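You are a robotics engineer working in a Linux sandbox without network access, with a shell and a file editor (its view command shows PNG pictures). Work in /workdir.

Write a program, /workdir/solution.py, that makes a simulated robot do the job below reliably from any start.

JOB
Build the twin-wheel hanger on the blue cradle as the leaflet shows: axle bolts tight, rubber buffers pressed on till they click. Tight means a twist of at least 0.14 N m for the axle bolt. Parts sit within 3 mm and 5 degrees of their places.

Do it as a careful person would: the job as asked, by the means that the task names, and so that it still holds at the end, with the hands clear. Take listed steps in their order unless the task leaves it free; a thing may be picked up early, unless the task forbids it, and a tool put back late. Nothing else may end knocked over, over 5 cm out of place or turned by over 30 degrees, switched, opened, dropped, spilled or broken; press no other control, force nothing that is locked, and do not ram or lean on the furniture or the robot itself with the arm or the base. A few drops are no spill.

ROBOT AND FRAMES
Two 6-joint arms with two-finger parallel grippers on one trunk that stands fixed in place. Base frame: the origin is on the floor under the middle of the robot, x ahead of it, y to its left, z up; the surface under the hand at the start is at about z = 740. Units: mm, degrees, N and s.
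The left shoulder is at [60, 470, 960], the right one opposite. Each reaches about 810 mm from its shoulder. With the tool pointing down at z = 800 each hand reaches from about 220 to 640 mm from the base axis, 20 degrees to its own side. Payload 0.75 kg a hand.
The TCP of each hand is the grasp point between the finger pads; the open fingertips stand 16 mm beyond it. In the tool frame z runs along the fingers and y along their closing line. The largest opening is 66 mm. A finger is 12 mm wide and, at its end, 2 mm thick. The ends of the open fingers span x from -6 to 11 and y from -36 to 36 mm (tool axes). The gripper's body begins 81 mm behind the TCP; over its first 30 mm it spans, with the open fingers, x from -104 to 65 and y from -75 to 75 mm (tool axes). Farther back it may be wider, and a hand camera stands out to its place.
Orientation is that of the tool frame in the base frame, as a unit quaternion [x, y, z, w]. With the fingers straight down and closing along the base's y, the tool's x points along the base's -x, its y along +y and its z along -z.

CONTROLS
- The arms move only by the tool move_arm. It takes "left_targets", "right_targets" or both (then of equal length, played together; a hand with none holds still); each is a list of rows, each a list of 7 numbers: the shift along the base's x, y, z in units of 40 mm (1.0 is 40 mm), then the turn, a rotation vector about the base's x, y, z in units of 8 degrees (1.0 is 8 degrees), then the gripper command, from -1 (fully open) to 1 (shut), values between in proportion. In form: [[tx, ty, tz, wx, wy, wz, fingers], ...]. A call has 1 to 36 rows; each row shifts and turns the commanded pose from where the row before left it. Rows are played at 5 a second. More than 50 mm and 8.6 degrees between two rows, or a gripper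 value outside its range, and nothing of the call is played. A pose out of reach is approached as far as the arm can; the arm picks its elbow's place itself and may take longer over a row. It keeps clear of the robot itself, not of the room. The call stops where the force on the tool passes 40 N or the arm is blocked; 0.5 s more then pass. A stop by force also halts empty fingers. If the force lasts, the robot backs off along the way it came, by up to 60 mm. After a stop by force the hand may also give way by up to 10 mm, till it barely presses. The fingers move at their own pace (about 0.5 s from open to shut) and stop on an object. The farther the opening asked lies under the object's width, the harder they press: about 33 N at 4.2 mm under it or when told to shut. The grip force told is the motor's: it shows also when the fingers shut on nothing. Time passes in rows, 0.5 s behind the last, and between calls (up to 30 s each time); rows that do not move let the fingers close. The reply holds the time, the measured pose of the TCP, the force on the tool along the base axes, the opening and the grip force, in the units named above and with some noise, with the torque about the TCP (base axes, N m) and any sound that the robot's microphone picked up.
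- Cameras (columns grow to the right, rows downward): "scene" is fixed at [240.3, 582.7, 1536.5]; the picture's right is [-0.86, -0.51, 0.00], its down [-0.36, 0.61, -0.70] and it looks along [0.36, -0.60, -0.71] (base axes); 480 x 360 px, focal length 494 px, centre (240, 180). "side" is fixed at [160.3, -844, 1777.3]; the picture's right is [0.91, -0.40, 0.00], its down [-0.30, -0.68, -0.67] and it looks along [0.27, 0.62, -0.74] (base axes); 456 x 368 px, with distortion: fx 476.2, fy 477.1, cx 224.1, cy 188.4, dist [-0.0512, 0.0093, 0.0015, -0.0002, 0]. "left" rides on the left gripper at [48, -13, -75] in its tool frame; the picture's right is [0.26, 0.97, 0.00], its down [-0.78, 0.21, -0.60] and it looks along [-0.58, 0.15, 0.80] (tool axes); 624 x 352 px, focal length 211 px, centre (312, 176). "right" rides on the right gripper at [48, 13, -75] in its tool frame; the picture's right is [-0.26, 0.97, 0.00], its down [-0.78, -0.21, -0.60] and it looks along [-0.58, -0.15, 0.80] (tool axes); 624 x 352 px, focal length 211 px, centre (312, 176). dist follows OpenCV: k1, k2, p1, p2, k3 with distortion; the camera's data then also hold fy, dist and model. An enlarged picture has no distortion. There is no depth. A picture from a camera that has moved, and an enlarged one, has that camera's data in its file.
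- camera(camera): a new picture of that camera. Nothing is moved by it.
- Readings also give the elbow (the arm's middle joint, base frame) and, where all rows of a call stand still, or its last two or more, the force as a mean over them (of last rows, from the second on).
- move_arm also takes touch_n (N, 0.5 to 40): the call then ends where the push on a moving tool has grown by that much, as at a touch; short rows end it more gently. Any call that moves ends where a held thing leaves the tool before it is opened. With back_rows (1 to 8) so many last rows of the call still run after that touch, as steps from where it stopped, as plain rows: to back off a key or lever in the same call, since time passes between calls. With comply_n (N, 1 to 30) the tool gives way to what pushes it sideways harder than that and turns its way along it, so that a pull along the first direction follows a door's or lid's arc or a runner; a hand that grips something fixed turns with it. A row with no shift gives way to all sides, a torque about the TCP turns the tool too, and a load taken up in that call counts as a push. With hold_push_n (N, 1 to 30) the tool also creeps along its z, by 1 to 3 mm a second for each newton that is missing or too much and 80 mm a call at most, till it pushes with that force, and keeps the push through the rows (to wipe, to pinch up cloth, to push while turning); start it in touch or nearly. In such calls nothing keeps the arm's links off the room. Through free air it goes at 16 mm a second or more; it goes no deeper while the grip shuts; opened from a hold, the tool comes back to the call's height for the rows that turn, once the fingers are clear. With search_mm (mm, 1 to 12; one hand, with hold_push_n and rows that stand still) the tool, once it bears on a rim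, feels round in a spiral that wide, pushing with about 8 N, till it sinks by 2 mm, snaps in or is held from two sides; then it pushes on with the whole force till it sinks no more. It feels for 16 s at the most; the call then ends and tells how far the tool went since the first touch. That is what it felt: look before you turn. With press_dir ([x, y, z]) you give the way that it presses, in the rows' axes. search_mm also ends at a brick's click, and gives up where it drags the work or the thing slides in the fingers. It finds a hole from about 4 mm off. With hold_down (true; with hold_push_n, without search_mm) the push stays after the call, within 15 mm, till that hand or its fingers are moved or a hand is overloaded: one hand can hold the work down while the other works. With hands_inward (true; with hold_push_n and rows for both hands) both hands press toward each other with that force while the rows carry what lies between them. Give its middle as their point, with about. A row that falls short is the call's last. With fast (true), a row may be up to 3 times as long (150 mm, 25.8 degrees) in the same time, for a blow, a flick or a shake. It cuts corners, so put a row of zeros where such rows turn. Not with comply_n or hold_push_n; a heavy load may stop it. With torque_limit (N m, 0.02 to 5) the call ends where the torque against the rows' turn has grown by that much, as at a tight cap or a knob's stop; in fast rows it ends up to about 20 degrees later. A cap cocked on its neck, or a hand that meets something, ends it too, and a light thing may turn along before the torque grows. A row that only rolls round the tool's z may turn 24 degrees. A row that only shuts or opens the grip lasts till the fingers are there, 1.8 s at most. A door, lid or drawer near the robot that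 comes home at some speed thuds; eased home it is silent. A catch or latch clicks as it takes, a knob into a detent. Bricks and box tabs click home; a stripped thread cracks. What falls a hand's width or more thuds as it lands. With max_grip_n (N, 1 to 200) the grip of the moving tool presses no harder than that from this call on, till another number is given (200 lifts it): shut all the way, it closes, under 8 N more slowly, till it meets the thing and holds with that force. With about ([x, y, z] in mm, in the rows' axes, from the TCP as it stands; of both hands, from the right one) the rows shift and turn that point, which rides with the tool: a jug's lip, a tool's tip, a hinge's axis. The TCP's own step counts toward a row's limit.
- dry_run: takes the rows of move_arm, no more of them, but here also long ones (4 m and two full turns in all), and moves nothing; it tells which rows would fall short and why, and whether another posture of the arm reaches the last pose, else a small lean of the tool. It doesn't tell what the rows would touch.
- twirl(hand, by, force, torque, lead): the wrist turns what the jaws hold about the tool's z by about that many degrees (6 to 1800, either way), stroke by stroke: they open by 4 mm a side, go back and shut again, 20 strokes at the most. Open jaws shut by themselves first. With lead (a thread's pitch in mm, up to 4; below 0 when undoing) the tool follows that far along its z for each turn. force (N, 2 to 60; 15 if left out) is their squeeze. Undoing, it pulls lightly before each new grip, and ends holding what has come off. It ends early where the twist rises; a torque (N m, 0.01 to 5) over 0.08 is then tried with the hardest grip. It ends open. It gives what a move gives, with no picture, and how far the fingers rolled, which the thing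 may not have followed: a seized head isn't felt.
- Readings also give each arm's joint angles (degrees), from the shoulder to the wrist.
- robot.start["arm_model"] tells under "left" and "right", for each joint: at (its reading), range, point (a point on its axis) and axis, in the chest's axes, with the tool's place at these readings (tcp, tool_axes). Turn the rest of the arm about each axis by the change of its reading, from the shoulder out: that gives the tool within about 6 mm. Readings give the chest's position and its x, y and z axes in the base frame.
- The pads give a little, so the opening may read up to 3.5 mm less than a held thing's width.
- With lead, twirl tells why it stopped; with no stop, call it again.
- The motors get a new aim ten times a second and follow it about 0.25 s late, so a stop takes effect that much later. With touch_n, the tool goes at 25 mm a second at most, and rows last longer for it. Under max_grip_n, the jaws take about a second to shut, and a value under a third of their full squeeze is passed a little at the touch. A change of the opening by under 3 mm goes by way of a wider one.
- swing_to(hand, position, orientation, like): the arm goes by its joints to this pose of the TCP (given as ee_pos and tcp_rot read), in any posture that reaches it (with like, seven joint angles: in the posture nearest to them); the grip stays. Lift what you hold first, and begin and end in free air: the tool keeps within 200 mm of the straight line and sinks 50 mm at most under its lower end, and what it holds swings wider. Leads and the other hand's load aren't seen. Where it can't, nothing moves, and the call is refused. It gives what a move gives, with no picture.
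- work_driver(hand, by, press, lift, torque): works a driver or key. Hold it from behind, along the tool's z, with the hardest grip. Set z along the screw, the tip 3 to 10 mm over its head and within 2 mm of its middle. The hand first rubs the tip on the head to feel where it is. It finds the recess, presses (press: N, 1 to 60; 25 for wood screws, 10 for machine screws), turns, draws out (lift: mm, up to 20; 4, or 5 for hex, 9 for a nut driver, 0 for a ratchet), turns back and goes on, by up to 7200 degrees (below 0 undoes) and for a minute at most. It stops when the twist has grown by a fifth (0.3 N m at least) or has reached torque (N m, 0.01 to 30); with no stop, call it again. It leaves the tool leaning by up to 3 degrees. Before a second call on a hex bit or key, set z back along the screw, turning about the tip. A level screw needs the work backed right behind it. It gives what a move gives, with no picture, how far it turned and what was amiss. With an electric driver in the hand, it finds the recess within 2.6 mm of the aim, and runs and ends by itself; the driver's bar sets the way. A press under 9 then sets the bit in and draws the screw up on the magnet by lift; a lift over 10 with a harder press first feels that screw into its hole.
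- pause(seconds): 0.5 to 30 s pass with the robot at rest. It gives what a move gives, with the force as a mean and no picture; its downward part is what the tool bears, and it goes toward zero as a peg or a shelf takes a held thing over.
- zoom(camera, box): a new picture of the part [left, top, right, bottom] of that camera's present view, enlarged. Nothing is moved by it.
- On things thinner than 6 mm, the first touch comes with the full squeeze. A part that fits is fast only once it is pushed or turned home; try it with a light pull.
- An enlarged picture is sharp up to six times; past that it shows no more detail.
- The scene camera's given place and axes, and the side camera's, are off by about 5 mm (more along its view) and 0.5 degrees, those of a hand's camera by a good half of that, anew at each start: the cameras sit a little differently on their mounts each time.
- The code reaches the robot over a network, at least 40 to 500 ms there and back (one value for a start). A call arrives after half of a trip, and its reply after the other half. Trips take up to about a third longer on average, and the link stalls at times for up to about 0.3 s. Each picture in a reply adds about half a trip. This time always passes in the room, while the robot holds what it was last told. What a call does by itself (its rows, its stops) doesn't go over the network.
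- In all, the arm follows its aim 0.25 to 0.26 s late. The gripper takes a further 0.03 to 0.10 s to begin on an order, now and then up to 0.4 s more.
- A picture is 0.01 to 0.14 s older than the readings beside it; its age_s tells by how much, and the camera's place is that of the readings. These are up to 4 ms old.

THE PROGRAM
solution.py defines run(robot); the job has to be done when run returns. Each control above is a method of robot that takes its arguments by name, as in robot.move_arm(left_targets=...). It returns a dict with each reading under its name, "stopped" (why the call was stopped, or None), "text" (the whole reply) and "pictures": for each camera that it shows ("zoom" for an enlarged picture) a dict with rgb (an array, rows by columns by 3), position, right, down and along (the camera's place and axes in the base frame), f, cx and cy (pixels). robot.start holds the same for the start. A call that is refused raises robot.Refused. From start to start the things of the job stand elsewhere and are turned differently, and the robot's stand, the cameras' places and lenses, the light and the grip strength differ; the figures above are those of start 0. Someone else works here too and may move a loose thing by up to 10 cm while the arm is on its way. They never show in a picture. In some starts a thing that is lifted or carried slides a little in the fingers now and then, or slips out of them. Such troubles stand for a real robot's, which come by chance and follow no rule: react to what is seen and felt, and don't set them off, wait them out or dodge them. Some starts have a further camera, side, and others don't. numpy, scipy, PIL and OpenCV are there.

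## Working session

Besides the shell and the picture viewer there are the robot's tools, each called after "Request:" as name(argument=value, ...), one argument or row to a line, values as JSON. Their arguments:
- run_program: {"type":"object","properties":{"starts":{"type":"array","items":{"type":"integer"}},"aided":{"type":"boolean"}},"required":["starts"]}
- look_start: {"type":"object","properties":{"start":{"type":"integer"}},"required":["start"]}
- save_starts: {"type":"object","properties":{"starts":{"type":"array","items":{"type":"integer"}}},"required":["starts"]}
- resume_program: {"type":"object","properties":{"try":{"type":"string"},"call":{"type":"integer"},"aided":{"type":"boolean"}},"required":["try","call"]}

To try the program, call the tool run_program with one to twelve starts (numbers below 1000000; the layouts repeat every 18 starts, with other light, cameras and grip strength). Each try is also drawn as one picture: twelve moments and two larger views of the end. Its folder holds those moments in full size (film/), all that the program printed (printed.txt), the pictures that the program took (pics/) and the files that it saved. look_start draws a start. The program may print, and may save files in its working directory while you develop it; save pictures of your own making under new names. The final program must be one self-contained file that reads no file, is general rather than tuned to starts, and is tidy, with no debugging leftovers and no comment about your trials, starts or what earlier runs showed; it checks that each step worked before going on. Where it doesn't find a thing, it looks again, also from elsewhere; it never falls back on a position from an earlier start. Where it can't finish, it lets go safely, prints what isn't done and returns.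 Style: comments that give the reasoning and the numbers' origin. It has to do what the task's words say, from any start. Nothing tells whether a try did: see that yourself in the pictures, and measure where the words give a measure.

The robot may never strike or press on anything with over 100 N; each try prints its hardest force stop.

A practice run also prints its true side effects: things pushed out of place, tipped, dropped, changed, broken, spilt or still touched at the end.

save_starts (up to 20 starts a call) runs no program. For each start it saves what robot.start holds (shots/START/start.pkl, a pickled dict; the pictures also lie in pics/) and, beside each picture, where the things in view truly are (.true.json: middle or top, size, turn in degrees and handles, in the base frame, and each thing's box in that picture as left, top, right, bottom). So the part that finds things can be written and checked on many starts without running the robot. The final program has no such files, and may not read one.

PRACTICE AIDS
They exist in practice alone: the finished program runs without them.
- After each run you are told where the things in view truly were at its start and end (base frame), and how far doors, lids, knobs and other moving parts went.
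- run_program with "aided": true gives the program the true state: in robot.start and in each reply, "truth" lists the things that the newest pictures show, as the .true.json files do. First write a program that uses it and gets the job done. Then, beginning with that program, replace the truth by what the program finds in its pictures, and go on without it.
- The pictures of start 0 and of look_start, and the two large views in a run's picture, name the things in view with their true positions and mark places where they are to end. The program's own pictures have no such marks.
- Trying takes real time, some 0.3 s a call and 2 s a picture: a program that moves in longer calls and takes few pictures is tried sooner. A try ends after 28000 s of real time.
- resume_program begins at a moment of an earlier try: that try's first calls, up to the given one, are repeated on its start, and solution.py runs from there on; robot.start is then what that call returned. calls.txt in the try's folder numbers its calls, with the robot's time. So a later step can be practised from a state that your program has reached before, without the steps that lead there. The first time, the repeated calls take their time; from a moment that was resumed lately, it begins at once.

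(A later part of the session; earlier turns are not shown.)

Request:
run_program(
  starts=[111,123,181,182,184,185,191,189,190,193,196,197],
  aided=true,
)

```text
start 111: the program ran to its end; ended at 1334 s after 960 calls; force stops 0; side effects: none; picture: runs/029_start111/film.png
truly, at the start (base frame, mm): hanger frame middle [494.0, 213.0, 766.0], turned -18.0 degrees; nylon wheel middle [313.0, 0.0, 749.0], turned -154.0 degrees; brass bush middle [508.0, -252.0, 773.0], turned -93.0 degrees; axle washer middle [458.0, -249.0, 770.0], turned -93.0 degrees; nylon wheel middle [309.0, -369.0, 749.0], turned -146.0 degrees; brass bush middle [505.0, -304.0, 773.0], turned -93.0 degrees; axle washer middle [455.0, -301.0, 770.0], turned -93.0 degrees; axle bolt middle [494.0, -192.0, 747.0], turned -95.0 degrees; rubber buffer middle [408.0, -246.0, 769.0], turned -93.0 degrees; axle bolt middle [608.0, -166.0, 747.0], turned 102.0 degrees; rubber buffer middle [405.0, -298.0, 769.0], turned -93.0 degrees; coil spring middle [345.0, -480.0, 751.0], turned -95.0 degrees; nylon guide middle [435.0, -445.0, 753.0], turned -84.0 degrees; nylon guide middle [425.0, -505.0, 753.0], turned -98.0 degrees; axle board middle [481.0, -277.0, 756.0], turned -93.0 degrees; latch plate middle [545.0, -485.0, 749.0], turned -87.0 degrees
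truly, at the end (base frame, mm): hanger frame middle [486.0, -50.0, 770.0], turned -90.0 degrees; nylon wheel middle [534.0, 0.0, 769.0], turned 116.0 degrees; brass bush middle [535.0, 0.0, 773.0], turned -2.0 degrees; axle washer middle [535.0, 0.0, 788.0], turned -2.0 degrees; nylon wheel middle [534.0, -101.0, 769.0], turned 24.0 degrees; brass bush middle [534.0, -101.0, 773.0], turned 35.0 degrees; axle washer middle [534.0, -101.0, 788.0], turned 80.0 degrees; axle bolt middle [534.0, -101.0, 778.0], turned 21.0 degrees; rubber buffer middle [535.0, 55.0, 770.0], turned 135.0 degrees; axle bolt middle [535.0, -1.0, 778.0], turned 3.0 degrees; rubber buffer middle [534.0, -157.0, 770.0], turned 150.0 degrees; coil spring middle [345.0, -480.0, 751.0], turned -95.0 degrees; anti-jump disc middle [345.0, 480.0, 749.0], turned -90.0 degrees; nylon guide middle [425.0, -505.0, 753.0], turned -98.0 degrees; anti-jump disc middle [360.0, 400.0, 749.0], turned -90.0 degrees; nylon guide middle [435.0, -445.0, 753.0], turned -84.0 degrees
86 put the frame on its pins: the frame does not get onto its pins
338 put in the left bush: the grip on the bush failed
386 put in the left bush: the left arm was stopped in row 4 (left hand): the held thing left the tool
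960 The hanger is built.
960 calls 960 sim 1334 real 1781

start 123: the program ran to its end; ended at 1335 s after 801 calls; force stops 0; side effects: none; picture: runs/029_start123/film.png
truly, at the start (base frame, mm): hanger frame middle [407.0, 387.0, 766.0], turned 166.0 degrees; nylon wheel middle [360.0, 197.0, 749.0], turned -56.0 degrees; brass bush middle [559.0, -100.0, 773.0], turned -90.0 degrees; axle washer middle [509.0, -100.0, 770.0], turned -90.0 degrees; nylon wheel middle [377.0, -208.0, 749.0], turned 105.0 degrees; brass bush middle [560.0, -152.0, 773.0], turned -90.0 degrees; axle washer middle [510.0, -152.0, 770.0], turned -90.0 degrees; axle bolt middle [418.0, -34.0, 747.0], turned -78.0 degrees; rubber buffer middle [459.0, -100.0, 769.0], turned -90.0 degrees; axle bolt middle [347.0, 13.0, 747.0], turned 173.0 degrees; rubber buffer middle [460.0, -152.0, 769.0], turned -90.0 degrees; coil spring middle [345.0, -330.0, 751.0], turned -95.0 degrees; nylon guide middle [435.0, -295.0, 753.0], turned -84.0 degrees; axle board middle [535.0, -126.0, 756.0], turned -90.0 degrees; frame rest middle [367.0, 376.0, 746.0], turned -173.0 degrees; nylon guide middle [425.0, -355.0, 753.0], turned -98.0 degrees
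truly, at the end (base frame, mm): hanger frame middle [486.0, 99.0, 770.0], turned -91.0 degrees; nylon wheel middle [535.0, 149.0, 769.0], turned 162.0 degrees; brass bush middle [535.0, 149.0, 773.0], turned 34.0 degrees; axle washer middle [535.0, 149.0, 788.0], turned -64.0 degrees; nylon wheel middle [534.0, 49.0, 769.0], turned -10.0 degrees; brass bush middle [534.0, 49.0, 773.0], turned -35.0 degrees; axle washer middle [534.0, 49.0, 788.0], turned -11.0 degrees; axle bolt middle [535.0, 149.0, 778.0], turned -37.0 degrees; rubber buffer middle [536.0, 205.0, 770.0], turned -120.0 degrees; axle bolt middle [534.0, 49.0, 778.0], turned 78.0 degrees; rubber buffer middle [533.0, -7.0, 770.0], turned 20.0 degrees; latch bar middle [345.0, -530.0, 746.0], turned -88.0 degrees; anti-jump disc middle [360.0, 550.0, 749.0], turned -90.0 degrees; frame rest middle [367.0, 375.0, 746.0], turned -173.0 degrees; wax pot middle [460.0, 535.0, 763.0], turned -90.0 degrees; nylon guide middle [425.0, -355.0, 753.0], turned -98.0 degrees
801 The hanger is built.
801 calls 801 sim 1335 real 1726

start 181: the program ran to its end; ended at 488 s after 351 calls; force stops 0; side effects: none; picture: runs/029_start181/film.png
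truly, at the start (base frame, mm): hanger frame middle [495.0, 217.0, 765.0], turned -2.0 degrees; nylon wheel middle [346.0, 19.0, 749.0], turned 120.0 degrees; brass bush middle [524.0, -217.0, 773.0], turned -90.0 degrees; axle washer middle [474.0, -217.0, 770.0], turned -90.0 degrees; nylon wheel middle [349.0, -135.0, 749.0], turned -159.0 degrees; brass bush middle [524.0, -269.0, 773.0], turned -90.0 degrees; axle washer middle [474.0, -269.0, 770.0], turned -90.0 degrees; axle bolt middle [450.0, -148.0, 747.0], turned 5.0 degrees; rubber buffer middle [424.0, -217.0, 769.0], turned -90.0 degrees; axle bolt middle [343.0, -289.0, 747.0], turned 40.0 degrees; rubber buffer middle [424.0, -269.0, 769.0], turned -90.0 degrees; frame rest middle [447.0, 266.0, 746.0], turned 167.0 degrees; axle board middle [499.0, -243.0, 756.0], turned -90.0 degrees; nylon guide middle [435.0, -395.0, 753.0], turned -84.0 degrees; coil spring middle [345.0, -430.0, 751.0], turned -95.0 degrees; nylon guide middle [425.0, -455.0, 753.0], turned -98.0 degrees
truly, at the end (base frame, mm): hanger frame middle [486.0, 0.0, 770.0], turned -91.0 degrees; nylon wheel middle [535.0, 49.0, 769.0], turned -118.0 degrees; brass bush middle [532.0, 46.0, 792.0], turned 11.0 degrees; axle washer middle [474.0, -217.0, 770.0], turned -90.0 degrees; nylon wheel middle [534.0, -51.0, 769.0], turned 26.0 degrees; brass bush middle [524.0, -269.0, 773.0], turned -90.0 degrees; axle washer middle [474.0, -269.0, 770.0], turned -90.0 degrees; axle bolt middle [450.0, -148.0, 747.0], turned 5.0 degrees; rubber buffer middle [424.0, -217.0, 769.0], turned -90.0 degrees; axle bolt middle [343.0, -289.0, 747.0], turned 40.0 degrees; rubber buffer middle [424.0, -269.0, 769.0], turned -90.0 degrees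; frame rest middle [447.0, 266.0, 746.0], turned 167.0 degrees; leaflet middle [750.0, 0.0, 873.0], turned -88.0 degrees; coil spring middle [345.0, -430.0, 751.0], turned -95.0 degrees; nylon guide middle [425.0, -455.0, 753.0], turned -98.0 degrees; nylon guide middle [435.0, -395.0, 753.0], turned -84.0 degrees
229 put in the left bush: the bush does not stand in its hole
250 put in the left bush: the bush is not where it was expected
270 put in the left bush: the bush is not where it was expected
290 put in the left bush: the bush is not where it was expected
310 put in the left bush: the bush is not where it was expected
330 put in the left bush: the bush is not where it was expected
351 put in the left bush: the bush is not where it was expected
351 print:2183 < run:2109 < dev:2214 < run:2188 RuntimeError: too many troubles
351 calls 351 sim 487 real 583

start 182: the program ran to its end; ended at 1786 s after 1187 calls; force stops 0; side effects: none; picture: runs/029_start182/film.png
truly, at the start (base frame, mm): hanger frame middle [407.0, 341.0, 765.0], turned 47.0 degrees; nylon wheel middle [342.0, 60.0, 749.0], turned -60.0 degrees; brass bush middle [511.0, -54.0, 773.0], turned -86.0 degrees; axle washer middle [462.0, -58.0, 770.0], turned -86.0 degrees; nylon wheel middle [344.0, -194.0, 749.0], turned -64.0 degrees; brass bush middle [515.0, -106.0, 773.0], turned -86.0 degrees; axle washer middle [466.0, -110.0, 770.0], turned -86.0 degrees; axle bolt middle [625.0, -208.0, 747.0], turned 1.0 degrees; rubber buffer middle [412.0, -62.0, 769.0], turned -86.0 degrees; axle bolt middle [468.0, -179.0, 747.0], turned 9.0 degrees; rubber buffer middle [416.0, -113.0, 769.0], turned -86.0 degrees; coil spring middle [345.0, -330.0, 751.0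], turned -95.0 degrees; axle board middle [489.0, -82.0, 756.0], turned -86.0 degrees; nylon guide middle [435.0, -295.0, 753.0], turned -84.0 degrees; nylon guide middle [425.0, -355.0, 753.0], turned -98.0 degrees; frame rest middle [447.0, 368.0, 746.0], turned -159.0 degrees
truly, at the end (base frame, mm): hanger frame middle [486.0, 101.0, 770.0], turned -89.0 degrees; nylon wheel middle [534.0, 151.0, 769.0], turned -171.0 degrees; brass bush middle [534.0, 151.0, 773.0], turned -22.0 degrees; axle washer middle [534.0, 151.0, 788.0], turned -158.0 degrees; nylon wheel middle [535.0, 51.0, 769.0], turned -162.0 degrees; brass bush middle [535.0, 51.0, 773.0], turned -28.0 degrees; axle washer middle [533.0, 43.0, 788.0], turned 12.0 degrees; axle bolt middle [553.0, 101.0, 766.0], turned -57.0 degrees; rubber buffer middle [412.0, -61.0, 769.0], turned -86.0 degrees; axle bolt middle [534.0, 151.0, 778.0], turned 87.0 degrees; rubber buffer middle [416.0, -113.0, 769.0], turned -86.0 degrees; frame rest middle [447.0, 368.0, 746.0], turned -159.0 degrees; latch bar middle [345.0, -530.0, 746.0], turned -88.0 degrees; wax pot middle [460.0, 535.0, 763.0], turned -90.0 degrees; track stop middle [561.0, 540.0, 758.0], turned 82.0 degrees; coil spring middle [345.0, -330.0, 751.0], turned -95.0 degrees
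162 slide in the left wheel: the wheel is not under the hole of its fork
309 put in the left bush: the grip on the bush failed
434 lay on the left washer: the left arm was stopped in row 14 (left hand): the held thing left the tool
771 put in the right bolt: the bolt does not stand in its bush
917 put in the right bolt: no bolt is to be found
1054 put in the right bolt: no bolt is to be found
1187 put in the right bolt: no bolt is to be found
1187 print:2183 < run:2109 < dev:2214 < run:2188 RuntimeError: too many troubles
1187 calls 1187 sim 1785 real 2478

start 184: the program ran to its end; ended at 705 s after 546 calls; force stops 0; side effects: none; picture: runs/029_start184/film.png
truly, at the start (base frame, mm): hanger frame middle [458.0, 229.0, 766.0], turned -72.0 degrees; nylon wheel middle [321.0, -218.0, 749.0], turned 83.0 degrees; brass bush middle [503.0, -189.0, 773.0], turned -88.0 degrees; axle washer middle [453.0, -190.0, 770.0], turned -88.0 degrees; nylon wheel middle [296.0, -54.0, 749.0], turned 95.0 degrees; brass bush middle [505.0, -241.0, 773.0], turned -88.0 degrees; axle washer middle [455.0, -242.0, 770.0], turned -88.0 degrees; axle bolt middle [288.0, -139.0, 747.0], turned -76.0 degrees; rubber buffer middle [403.0, -192.0, 769.0], turned -88.0 degrees; axle bolt middle [413.0, -340.0, 747.0], turned -74.0 degrees; rubber buffer middle [405.0, -244.0, 769.0], turned -88.0 degrees; nylon guide middle [385.0, -395.0, 753.0], turned -84.0 degrees; axle board middle [479.0, -216.0, 756.0], turned -88.0 degrees; coil spring middle [295.0, -430.0, 751.0], turned -95.0 degrees; nylon guide middle [375.0, -455.0, 753.0], turned -98.0 degrees; frame rest middle [477.0, 251.0, 746.0], turned 168.0 degrees
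truly, at the end (base frame, mm): hanger frame middle [437.0, 0.0, 770.0], turned -90.0 degrees; nylon wheel middle [486.0, -50.0, 769.0], turned -138.0 degrees; brass bush middle [482.0, 36.0, 790.0], turned -17.0 degrees; axle washer middle [453.0, -190.0, 770.0], turned -88.0 degrees; nylon wheel middle [486.0, 49.0, 769.0], turned -164.0 degrees; brass bush middle [505.0, -241.0, 773.0], turned -88.0 degrees; axle washer middle [455.0, -242.0, 770.0], turned -88.0 degrees; axle bolt middle [288.0, -139.0, 747.0], turned -76.0 degrees; rubber buffer middle [403.0, -192.0, 769.0], turned -88.0 degrees; axle bolt middle [413.0, -340.0, 747.0], turned -74.0 degrees; rubber buffer middle [405.0, -244.0, 769.0], turned -88.0 degrees; axle board middle [479.0, -216.0, 756.0], turned -88.0 degrees; leaflet middle [726.0, -5.0, 873.0], turned -98.0 degrees; frame rest middle [479.0, 251.0, 746.0], turned 168.0 degrees; anti-jump disc middle [295.0, 530.0, 749.0], turned -90.0 degrees; anti-jump disc middle [310.0, 450.0, 749.0], turned -90.0 degrees
96 put the frame on its pins: the left arm was stopped in row 1 (left hand): the held thing left the tool
370 put in the left bush: the bush does not stand in its hole
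402 put in the left bush: the bush is not where it was expected
438 put in the left bush: the bush is not where it was expected
474 put in the left bush: the bush is not where it was expected
510 put in the left bush: the bush is not where it was expected
546 put in the left bush: the bush is not where it was expected
546 print:2183 < run:2109 < dev:2214 < run:2188 RuntimeError: too many troubles
546 calls 546 sim 705 real 859

start 185: the program ran to its end; ended at 1760 s after 1045 calls; force stops 0; side effects: none; picture: runs/029_start185/film.png
truly, at the start (base frame, mm): hanger frame middle [374.0, 264.0, 765.0], turned 52.0 degrees; nylon wheel middle [318.0, 45.0, 749.0], turned -171.0 degrees; brass bush middle [565.0, -157.0, 773.0], turned -83.0 degrees; axle washer middle [515.0, -163.0, 770.0], turned -83.0 degrees; nylon wheel middle [362.0, -92.0, 749.0], turned 1.0 degrees; brass bush middle [571.0, -209.0, 773.0], turned -83.0 degrees; axle washer middle [521.0, -214.0, 770.0], turned -83.0 degrees; axle bolt middle [298.0, -187.0, 747.0], turned 35.0 degrees; rubber buffer middle [466.0, -168.0, 769.0], turned -83.0 degrees; axle bolt middle [596.0, -17.0, 747.0], turned 18.0 degrees; rubber buffer middle [472.0, -220.0, 769.0], turned -83.0 degrees; nylon guide middle [435.0, -345.0, 753.0], turned -84.0 degrees; coil spring middle [345.0, -380.0, 751.0], turned -95.0 degrees; axle board middle [543.0, -186.0, 756.0], turned -83.0 degrees; nylon guide middle [425.0, -405.0, 753.0], turned -98.0 degrees; latch plate middle [545.0, -385.0, 749.0], turned -87.0 degrees
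truly, at the end (base frame, mm): hanger frame middle [486.0, 50.0, 770.0], turned -90.0 degrees; nylon wheel middle [535.0, 100.0, 769.0], turned 7.0 degrees; brass bush middle [535.0, 100.0, 773.0], turned 21.0 degrees; axle washer middle [534.0, 100.0, 788.0], turned -95.0 degrees; nylon wheel middle [535.0, 0.0, 769.0], turned 94.0 degrees; brass bush middle [535.0, 0.0, 773.0], turned 96.0 degrees; axle washer middle [534.0, 0.0, 788.0], turned -4.0 degrees; axle bolt middle [535.0, 0.0, 778.0], turned 79.0 degrees; rubber buffer middle [534.0, 156.0, 771.0], turned -165.0 degrees; axle bolt middle [535.0, 100.0, 778.0], turned -63.0 degrees; rubber buffer middle [535.0, -56.0, 770.0], turned -139.0 degrees; anti-jump disc middle [360.0, 500.0, 749.0], turned -90.0 degrees; coil spring middle [345.0, -380.0, 751.0], turned -95.0 degrees; latch bar middle [345.0, -580.0, 746.0], turned -88.0 degrees; wax pot middle [460.0, 485.0, 763.0], turned -90.0 degrees; nylon guide middle [425.0, -405.0, 753.0], turned -98.0 degrees
321 put in the right bush: the right arm was stopped in row 8 (right hand): the held thing left the tool
412 put in the right bush: the bush does not stand in its hole
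942 press on the left buffer: the left arm was stopped in row 3 (left hand): the held thing left the tool
990 press on the right buffer: the buffer is not where it was expected
1045 The hanger is built.
1045 calls 1045 sim 1760 real 2289

start 191: the program ran to its end; ended at 1569 s after 1034 calls; force stops 0; side effects: none; picture: runs/029_start191/film.png
truly, at the start (base frame, mm): hanger frame middle [435.0, 234.0, 766.0], turned 162.0 degrees; nylon wheel middle [338.0, -176.0, 749.0], turned 0.0 degrees; brass bush middle [540.0, -249.0, 773.0], turned -90.0 degrees; axle washer middle [490.0, -249.0, 770.0], turned -90.0 degrees; nylon wheel middle [325.0, -367.0, 749.0], turned 118.0 degrees; brass bush middle [540.0, -301.0, 773.0], turned -90.0 degrees; axle washer middle [490.0, -301.0, 770.0], turned -90.0 degrees; axle bolt middle [349.0, -250.0, 747.0], turned -152.0 degrees; rubber buffer middle [440.0, -249.0, 769.0], turned -90.0 degrees; axle bolt middle [419.0, -195.0, 747.0], turned 115.0 degrees; rubber buffer middle [440.0, -301.0, 769.0], turned -90.0 degrees; nylon guide middle [435.0, -445.0, 753.0], turned -84.0 degrees; coil spring middle [345.0, -480.0, 751.0], turned -95.0 degrees; nylon guide middle [425.0, -505.0, 753.0], turned -98.0 degrees; axle board middle [515.0, -275.0, 756.0], turned -90.0 degrees; latch plate middle [545.0, -485.0, 749.0], turned -87.0 degrees
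truly, at the end (base frame, mm): hanger frame middle [486.0, -50.0, 770.0], turned -90.0 degrees; nylon wheel middle [535.0, 0.0, 769.0], turned 104.0 degrees; brass bush middle [535.0, -1.0, 773.0], turned 11.0 degrees; axle washer middle [535.0, -1.0, 788.0], turned 9.0 degrees; nylon wheel middle [534.0, -100.0, 769.0], turned -70.0 degrees; brass bush middle [534.0, -100.0, 773.0], turned -19.0 degrees; axle washer middle [534.0, -100.0, 788.0], turned 26.0 degrees; axle bolt middle [534.0, -100.0, 778.0], turned 47.0 degrees; rubber buffer middle [535.0, 56.0, 770.0], turned 83.0 degrees; axle bolt middle [535.0, 0.0, 778.0], turned 78.0 degrees; rubber buffer middle [534.0, -156.0, 770.0], turned 149.0 degrees; anti-jump disc middle [345.0, 480.0, 749.0], turned -90.0 degrees; coil spring middle [345.0, -480.0, 751.0], turned -95.0 degrees; anti-jump disc middle [360.0, 400.0, 749.0], turned -90.0 degrees; nylon guide middle [425.0, -505.0, 753.0], turned -98.0 degrees; nylon guide middle [435.0, -445.0, 753.0], turned -84.0 degrees
160 put the frame on its pins: the frame does not get onto its pins
299 put in the left bush: the bush does not get over its hole
495 lay on the right washer: the washer is not in line with its bush
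603 put in the left bolt: the grip on the bolt failed
1034 The hanger is built.
1034 calls 1034 sim 1569 real 1946

start 189: the program ran to its end; ended at 834 s after 598 calls; force stops 0; side effects: none; picture: runs/029_start189/film.png
truly, at the start (base frame, mm): hanger frame middle [445.0, 238.0, 761.0], turned 67.0 degrees; nylon wheel middle [310.0, 9.0, 749.0], turned 135.0 degrees; brass bush middle [482.0, -203.0, 773.0], turned -73.0 degrees; axle washer middle [434.0, -218.0, 770.0], turned -73.0 degrees; nylon wheel middle [284.0, -297.0, 749.0], turned -13.0 degrees; brass bush middle [497.0, -253.0, 773.0], turned -73.0 degrees; axle washer middle [449.0, -268.0, 770.0], turned -73.0 degrees; axle bolt middle [341.0, -110.0, 747.0], turned -171.0 degrees; rubber buffer middle [386.0, -233.0, 769.0], turned -73.0 degrees; axle bolt middle [584.0, -36.0, 747.0], turned -165.0 degrees; rubber buffer middle [402.0, -282.0, 769.0], turned -73.0 degrees; nylon guide middle [385.0, -395.0, 753.0], turned -84.0 degrees; coil spring middle [295.0, -430.0, 751.0], turned -95.0 degrees; nylon guide middle [375.0, -455.0, 753.0], turned -98.0 degrees; axle board middle [466.0, -235.0, 756.0], turned -73.0 degrees; frame rest middle [364.0, 244.0, 746.0], turned 161.0 degrees
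truly, at the end (base frame, mm): hanger frame middle [436.0, 1.0, 770.0], turned -90.0 degrees; nylon wheel middle [435.0, 52.0, 769.0], turned -74.0 degrees; brass bush middle [482.0, -203.0, 773.0], turned -73.0 degrees; axle washer middle [434.0, -218.0, 770.0], turned -73.0 degrees; nylon wheel middle [284.0, -297.0, 749.0], turned -13.0 degrees; brass bush middle [497.0, -253.0, 773.0], turned -73.0 degrees; axle washer middle [449.0, -268.0, 770.0], turned -73.0 degrees; axle bolt middle [341.0, -110.0, 747.0], turned -171.0 degrees; rubber buffer middle [386.0, -233.0, 769.0], turned -73.0 degrees; axle bolt middle [584.0, -36.0, 747.0], turned -165.0 degrees; rubber buffer middle [402.0, -282.0, 769.0], turned -73.0 degrees; anti-jump disc middle [310.0, 450.0, 749.0], turned -90.0 degrees; coil spring middle [295.0, -430.0, 751.0], turned -95.0 degrees; nylon guide middle [375.0, -455.0, 753.0], turned -98.0 degrees; anti-jump disc middle [295.0, 530.0, 749.0], turned -90.0 degrees; wax pot middle [410.0, 435.0, 763.0], turned -90.0 degrees
171 put the frame on its pins: the frame does not get onto its pins
260 slide in the left wheel: the left arm was stopped in row 5 (left hand): the held thing left the tool
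320 slide in the left wheel: the right arm did not get where it was sent
375 slide in the left wheel: the right arm did not get where it was sent
428 slide in the left wheel: the right arm did not get where it was sent
482 slide in the left wheel: the right arm did not get where it was sent
535 slide in the left wheel: the right arm did not get where it was sent
589 slide in the left wheel: the right arm did not get where it was sent
598 Not done: slide in the left wheel; slide in the ri
598 calls 598 sim 834 real 953

start 190: the program ran to its end; ended at 1263 s after 816 calls; force stops 0; side effects: none; picture: runs/029_start190/film.png
truly, at the start (base frame, mm): hanger frame middle [410.0, 296.0, 766.0], turned -172.0 degrees; nylon wheel middle [395.0, 73.0, 749.0], turned -31.0 degrees; brass bush middle [590.0, -149.0, 773.0], turned -90.0 degrees; axle washer middle [540.0, -149.0, 770.0], turned -90.0 degrees; nylon wheel middle [417.0, -296.0, 749.0], turned 114.0 degrees; brass bush middle [590.0, -201.0, 773.0], turned -90.0 degrees; axle washer middle [540.0, -201.0, 770.0], turned -90.0 degrees; axle bolt middle [723.0, -187.0, 747.0], turned -15.0 degrees; rubber buffer middle [490.0, -149.0, 769.0], turned -90.0 degrees; axle bolt middle [597.0, -82.0, 747.0], turned -83.0 degrees; rubber buffer middle [490.0, -201.0, 769.0], turned -90.0 degrees; frame rest middle [409.0, 304.0, 746.0], turned -172.0 degrees; coil spring middle [395.0, -380.0, 751.0], turned -95.0 degrees; nylon guide middle [485.0, -345.0, 753.0], turned -84.0 degrees; nylon guide middle [475.0, -405.0, 753.0], turned -98.0 degrees; axle board middle [565.0, -175.0, 756.0], turned -90.0 degrees
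truly, at the end (base frame, mm): hanger frame middle [536.0, 50.0, 770.0], turned -91.0 degrees; nylon wheel middle [584.0, 99.0, 769.0], turned 92.0 degrees; brass bush middle [585.0, 99.0, 773.0], turned -71.0 degrees; axle washer middle [585.0, 99.0, 788.0], turned 4.0 degrees; nylon wheel middle [584.0, -1.0, 769.0], turned -22.0 degrees; brass bush middle [584.0, -1.0, 773.0], turned -41.0 degrees; axle washer middle [584.0, -1.0, 788.0], turned -6.0 degrees; axle bolt middle [584.0, -1.0, 782.0], turned 108.0 degrees; rubber buffer middle [586.0, 155.0, 770.0], turned -17.0 degrees; axle bolt middle [585.0, 99.0, 782.0], turned 48.0 degrees; rubber buffer middle [583.0, -57.0, 770.0], turned 4.0 degrees; anti-jump disc middle [410.0, 500.0, 749.0], turned -90.0 degrees; coil spring middle [395.0, -380.0, 751.0], turned -95.0 degrees; latch bar middle [395.0, -580.0, 746.0], turned -88.0 degrees; anti-jump disc middle [395.0, 580.0, 749.0], turned -90.0 degrees; nylon guide middle [475.0, -405.0, 753.0], turned -98.0 degrees
290 put in the left bush: dropped on purpose
412 lay on the left washer: dropped on purpose
540 lay on the right washer: the washer is not in line with its bush
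711 press on the left buffer: dropped on purpose
816 The hanger is built.
816 calls 816 sim 1263 real 1434

start 193: the program ran to its end; ended at 1327 s after 814 calls; force stops 1, the hardest at 47 N; side effects: none; picture: runs/029_start193/film.png
truly, at the start (base frame, mm): hanger frame middle [467.0, 227.0, 766.0], turned 30.0 degrees; nylon wheel middle [340.0, -93.0, 749.0], turned 50.0 degrees; brass bush middle [515.0, -208.0, 773.0], turned -74.0 degrees; axle washer middle [467.0, -222.0, 770.0], turned -74.0 degrees; nylon wheel middle [318.0, -272.0, 749.0], turned -131.0 degrees; brass bush middle [530.0, -258.0, 773.0], turned -74.0 degrees; axle washer middle [482.0, -272.0, 770.0], turned -74.0 degrees; axle bolt middle [555.0, -147.0, 747.0], turned -153.0 degrees; rubber buffer middle [419.0, -236.0, 769.0], turned -74.0 degrees; axle bolt middle [595.0, 49.0, 747.0], turned 158.0 degrees; rubber buffer middle [434.0, -285.0, 769.0], turned -74.0 degrees; nylon guide middle [435.0, -395.0, 753.0], turned -84.0 degrees; nylon guide middle [425.0, -455.0, 753.0], turned -98.0 degrees; coil spring middle [345.0, -430.0, 751.0], turned -95.0 degrees; latch plate middle [545.0, -435.0, 749.0], turned -87.0 degrees; axle board middle [498.0, -240.0, 756.0], turned -74.0 degrees
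truly, at the end (base frame, mm): hanger frame middle [487.0, 1.0, 770.0], turned -90.0 degrees; nylon wheel middle [377.0, -31.0, 757.0], turned 157.0 degrees; brass bush middle [515.0, -208.0, 773.0], turned -74.0 degrees; axle washer middle [467.0, -222.0, 770.0], turned -74.0 degrees; nylon wheel middle [536.0, 50.0, 769.0], turned 19.0 degrees; brass bush middle [530.0, -258.0, 773.0], turned -74.0 degrees; axle washer middle [482.0, -272.0, 770.0], turned -74.0 degrees; axle bolt middle [555.0, -147.0, 747.0], turned -153.0 degrees; rubber buffer middle [419.0, -236.0, 769.0], turned -74.0 degrees; axle bolt middle [595.0, 49.0, 747.0], turned 158.0 degrees; rubber buffer middle [434.0, -285.0, 769.0], turned -74.0 degrees; coil spring middle [345.0, -430.0, 751.0], turned -95.0 degrees; anti-jump disc middle [345.0, 530.0, 749.0], turned -90.0 degrees; anti-jump disc middle [360.0, 450.0, 749.0], turned -90.0 degrees; nylon guide middle [425.0, -455.0, 753.0], turned -98.0 degrees; nylon guide middle [435.0, -395.0, 753.0], turned -84.0 degrees
169 slide in the left wheel: dropped on purpose
279 slide in the left wheel: the right arm was stopped in row 7 (right hand): the force on the tool passed its limit at 47 N (the read
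427 slide in the right wheel: no wheel is to be found
489 slide in the right wheel: no wheel is to be found
554 slide in the right wheel: no wheel is to be found
620 slide in the right wheel: no wheel is to be found
681 slide in the right wheel: no wheel is to be found
743 slide in the right wheel: no wheel is to be found
805 slide in the right wheel: no wheel is to be found
814 Not done: slide in the right wheel; put in the lef
814 calls 814 sim 1327 real 1302

start 196: the program ran to its end; ended at 1410 s after 1236 calls; force stops 0; side effects: none; picture: runs/029_start196/film.png
truly, at the start (base frame, mm): hanger frame middle [427.0, 180.0, 764.0], turned -14.0 degrees; nylon wheel middle [609.0, -149.0, 749.0], turned 127.0 degrees; brass bush middle [532.0, -258.0, 773.0], turned -88.0 degrees; axle washer middle [482.0, -260.0, 770.0], turned -88.0 degrees; nylon wheel middle [354.0, -74.0, 749.0], turned -120.0 degrees; brass bush middle [534.0, -310.0, 773.0], turned -88.0 degrees; axle washer middle [484.0, -312.0, 770.0], turned -88.0 degrees; axle bolt middle [365.0, -407.0, 747.0], turned 70.0 degrees; rubber buffer middle [432.0, -262.0, 769.0], turned -88.0 degrees; axle bolt middle [488.0, -181.0, 747.0], turned -79.0 degrees; rubber buffer middle [434.0, -314.0, 769.0], turned -88.0 degrees; frame rest middle [396.0, 165.0, 746.0], turned -164.0 degrees; nylon guide middle [435.0, -445.0, 753.0], turned -84.0 degrees; coil spring middle [345.0, -480.0, 751.0], turned -95.0 degrees; axle board middle [508.0, -285.0, 756.0], turned -88.0 degrees; nylon guide middle [425.0, -505.0, 753.0], turned -98.0 degrees
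truly, at the end (base frame, mm): hanger frame middle [486.0, -51.0, 770.0], turned -91.0 degrees; nylon wheel middle [536.0, -2.0, 769.0], turned 163.0 degrees; brass bush middle [536.0, -2.0, 773.0], turned 2.0 degrees; axle washer middle [536.0, -2.0, 788.0], turned 155.0 degrees; nylon wheel middle [534.0, -102.0, 769.0], turned -28.0 degrees; brass bush middle [534.0, -103.0, 773.0], turned 31.0 degrees; axle washer middle [536.0, -102.0, 788.0], turned 33.0 degrees; axle bolt middle [536.0, -2.0, 782.0], turned 93.0 degrees; rubber buffer middle [432.0, -262.0, 769.0], turned -88.0 degrees; axle bolt middle [471.0, -160.0, 763.0], turned -110.0 degrees; rubber buffer middle [434.0, -314.0, 769.0], turned -88.0 degrees; wax pot middle [460.0, 385.0, 763.0], turned -90.0 degrees; track stop middle [561.0, 390.0, 758.0], turned 82.0 degrees; coil spring middle [345.0, -480.0, 751.0], turned -95.0 degrees; floor guide middle [460.0, 475.0, 757.0], turned -102.0 degrees; track stop middle [576.0, 475.0, 758.0], turned -82.0 degrees
254 put in the left bush: the bush does not get over its hole
338 put in the left bush: the bush does not go down
376 put in the left bush: the grip on the bush failed
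462 lay on the left washer: dropped on purpose
484 lay on the left washer: the grip on the washer failed
497 lay on the left washer: the washer is not where it was expected
559 lay on the left washer: the washer is not in line with its bush
633 put in the left bolt: dropped on purpose
920 put in the right bolt: no bolt is to be found
990 put in the right bolt: the bolt is not where it was expected
1115 put in the right bolt: no bolt is to be found
1236 put in the right bolt: no bolt is to be found
1236 print:2183 < run:2109 < dev:2214 < run:2188 RuntimeError: too many troubles
1236 calls 1236 sim 1410 real 1980

start 197: the program ran to its end; ended at 862 s after 684 calls; force stops 0; side effects: none; picture: runs/029_start197/film.png
truly, at the start (base frame, mm): hanger frame middle [410.0, 271.0, 772.0], turned 164.0 degrees; nylon wheel middle [315.0, 0.0, 749.0], turned -30.0 degrees; brass bush middle [447.0, -141.0, 773.0], turned -100.0 degrees; axle washer middle [398.0, -132.0, 770.0], turned -100.0 degrees; nylon wheel middle [288.0, -296.0, 749.0], turned -40.0 degrees; brass bush middle [438.0, -192.0, 773.0], turned -100.0 degrees; axle washer middle [389.0, -183.0, 770.0], turned -100.0 degrees; axle bolt middle [658.0, -232.0, 747.0], turned -26.0 degrees; rubber buffer middle [349.0, -123.0, 769.0], turned -100.0 degrees; axle bolt middle [592.0, -230.0, 747.0], turned 69.0 degrees; rubber buffer middle [340.0, -174.0, 769.0], turned -100.0 degrees; axle board middle [418.0, -162.0, 756.0], turned -100.0 degrees; nylon guide middle [385.0, -345.0, 753.0], turned -84.0 degrees; frame rest middle [406.0, 312.0, 746.0], turned 172.0 degrees; coil spring middle [295.0, -380.0, 751.0], turned -95.0 degrees; nylon guide middle [375.0, -405.0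, 753.0], turned -98.0 degrees
truly, at the end (base frame, mm): hanger frame middle [436.0, 50.0, 770.0], turned -91.0 degrees; nylon wheel middle [388.0, 69.0, 772.0], turned 136.0 degrees; brass bush middle [447.0, -141.0, 773.0], turned -100.0 degrees; axle washer middle [398.0, -132.0, 770.0], turned -100.0 degrees; nylon wheel middle [486.0, 99.0, 769.0], turned 170.0 degrees; brass bush middle [438.0, -192.0, 773.0], turned -100.0 degrees; axle washer middle [389.0, -183.0, 770.0], turned -100.0 degrees; axle bolt middle [658.0, -232.0, 747.0], turned -26.0 degrees; rubber buffer middle [349.0, -123.0, 769.0], turned -100.0 degrees; axle bolt middle [592.0, -230.0, 747.0], turned 69.0 degrees; rubber buffer middle [340.0, -174.0, 769.0], turned -100.0 degrees; anti-jump disc middle [310.0, 500.0, 749.0], turned -90.0 degrees; wax pot middle [410.0, 485.0, 763.0], turned -90.0 degrees; nylon guide middle [375.0, -405.0, 753.0], turned -98.0 degrees; coil spring middle [295.0, -380.0, 751.0], turned -95.0 degrees; anti-jump disc middle [295.0, 580.0, 749.0], turned -90.0 degrees
153 slide in the left wheel: dropped on purpose
339 slide in the right wheel: no wheel is to be found
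396 slide in the right wheel: no wheel is to be found
450 slide in the right wheel: no wheel is to be found
506 slide in the right wheel: no wheel is to be found
564 slide in the right wheel: no wheel is to be found
619 slide in the right wheel: no wheel is to be found
675 slide in the right wheel: no wheel is to be found
684 Not done: slide in the right wheel; put in the lef
684 calls 684 sim 862 real 989
```

```bash
cd /workdir && ls && wc -l src/*.py && ls runs | tail -30
```

```text
dev
pics
runs
shots
solution.py
src
start0
    94 src/a_math.py
   154 src/b_shapes.py
   247 src/c_vision.py
   111 src/d_things.py
   298 src/e_arm.py
   136 src/f_find.py
   142 src/g_plan.py
   223 src/h_bench.py
   285 src/i_hands.py
   427 src/j_job.py
  2117 total
022_start123
023_start111
023_start129
023_start147
024_start111
024_start129
024_start147
025_start108
025_start111
025_start114
025_start123
026_start132
026_start138
026_start144
026_start152
026_start159
026_start165
027_start165
029_start111
029_start123
029_start181
029_start182
029_start184
029_start185
029_start189
029_start190
029_start191
029_start193
029_start196
029_start197
```

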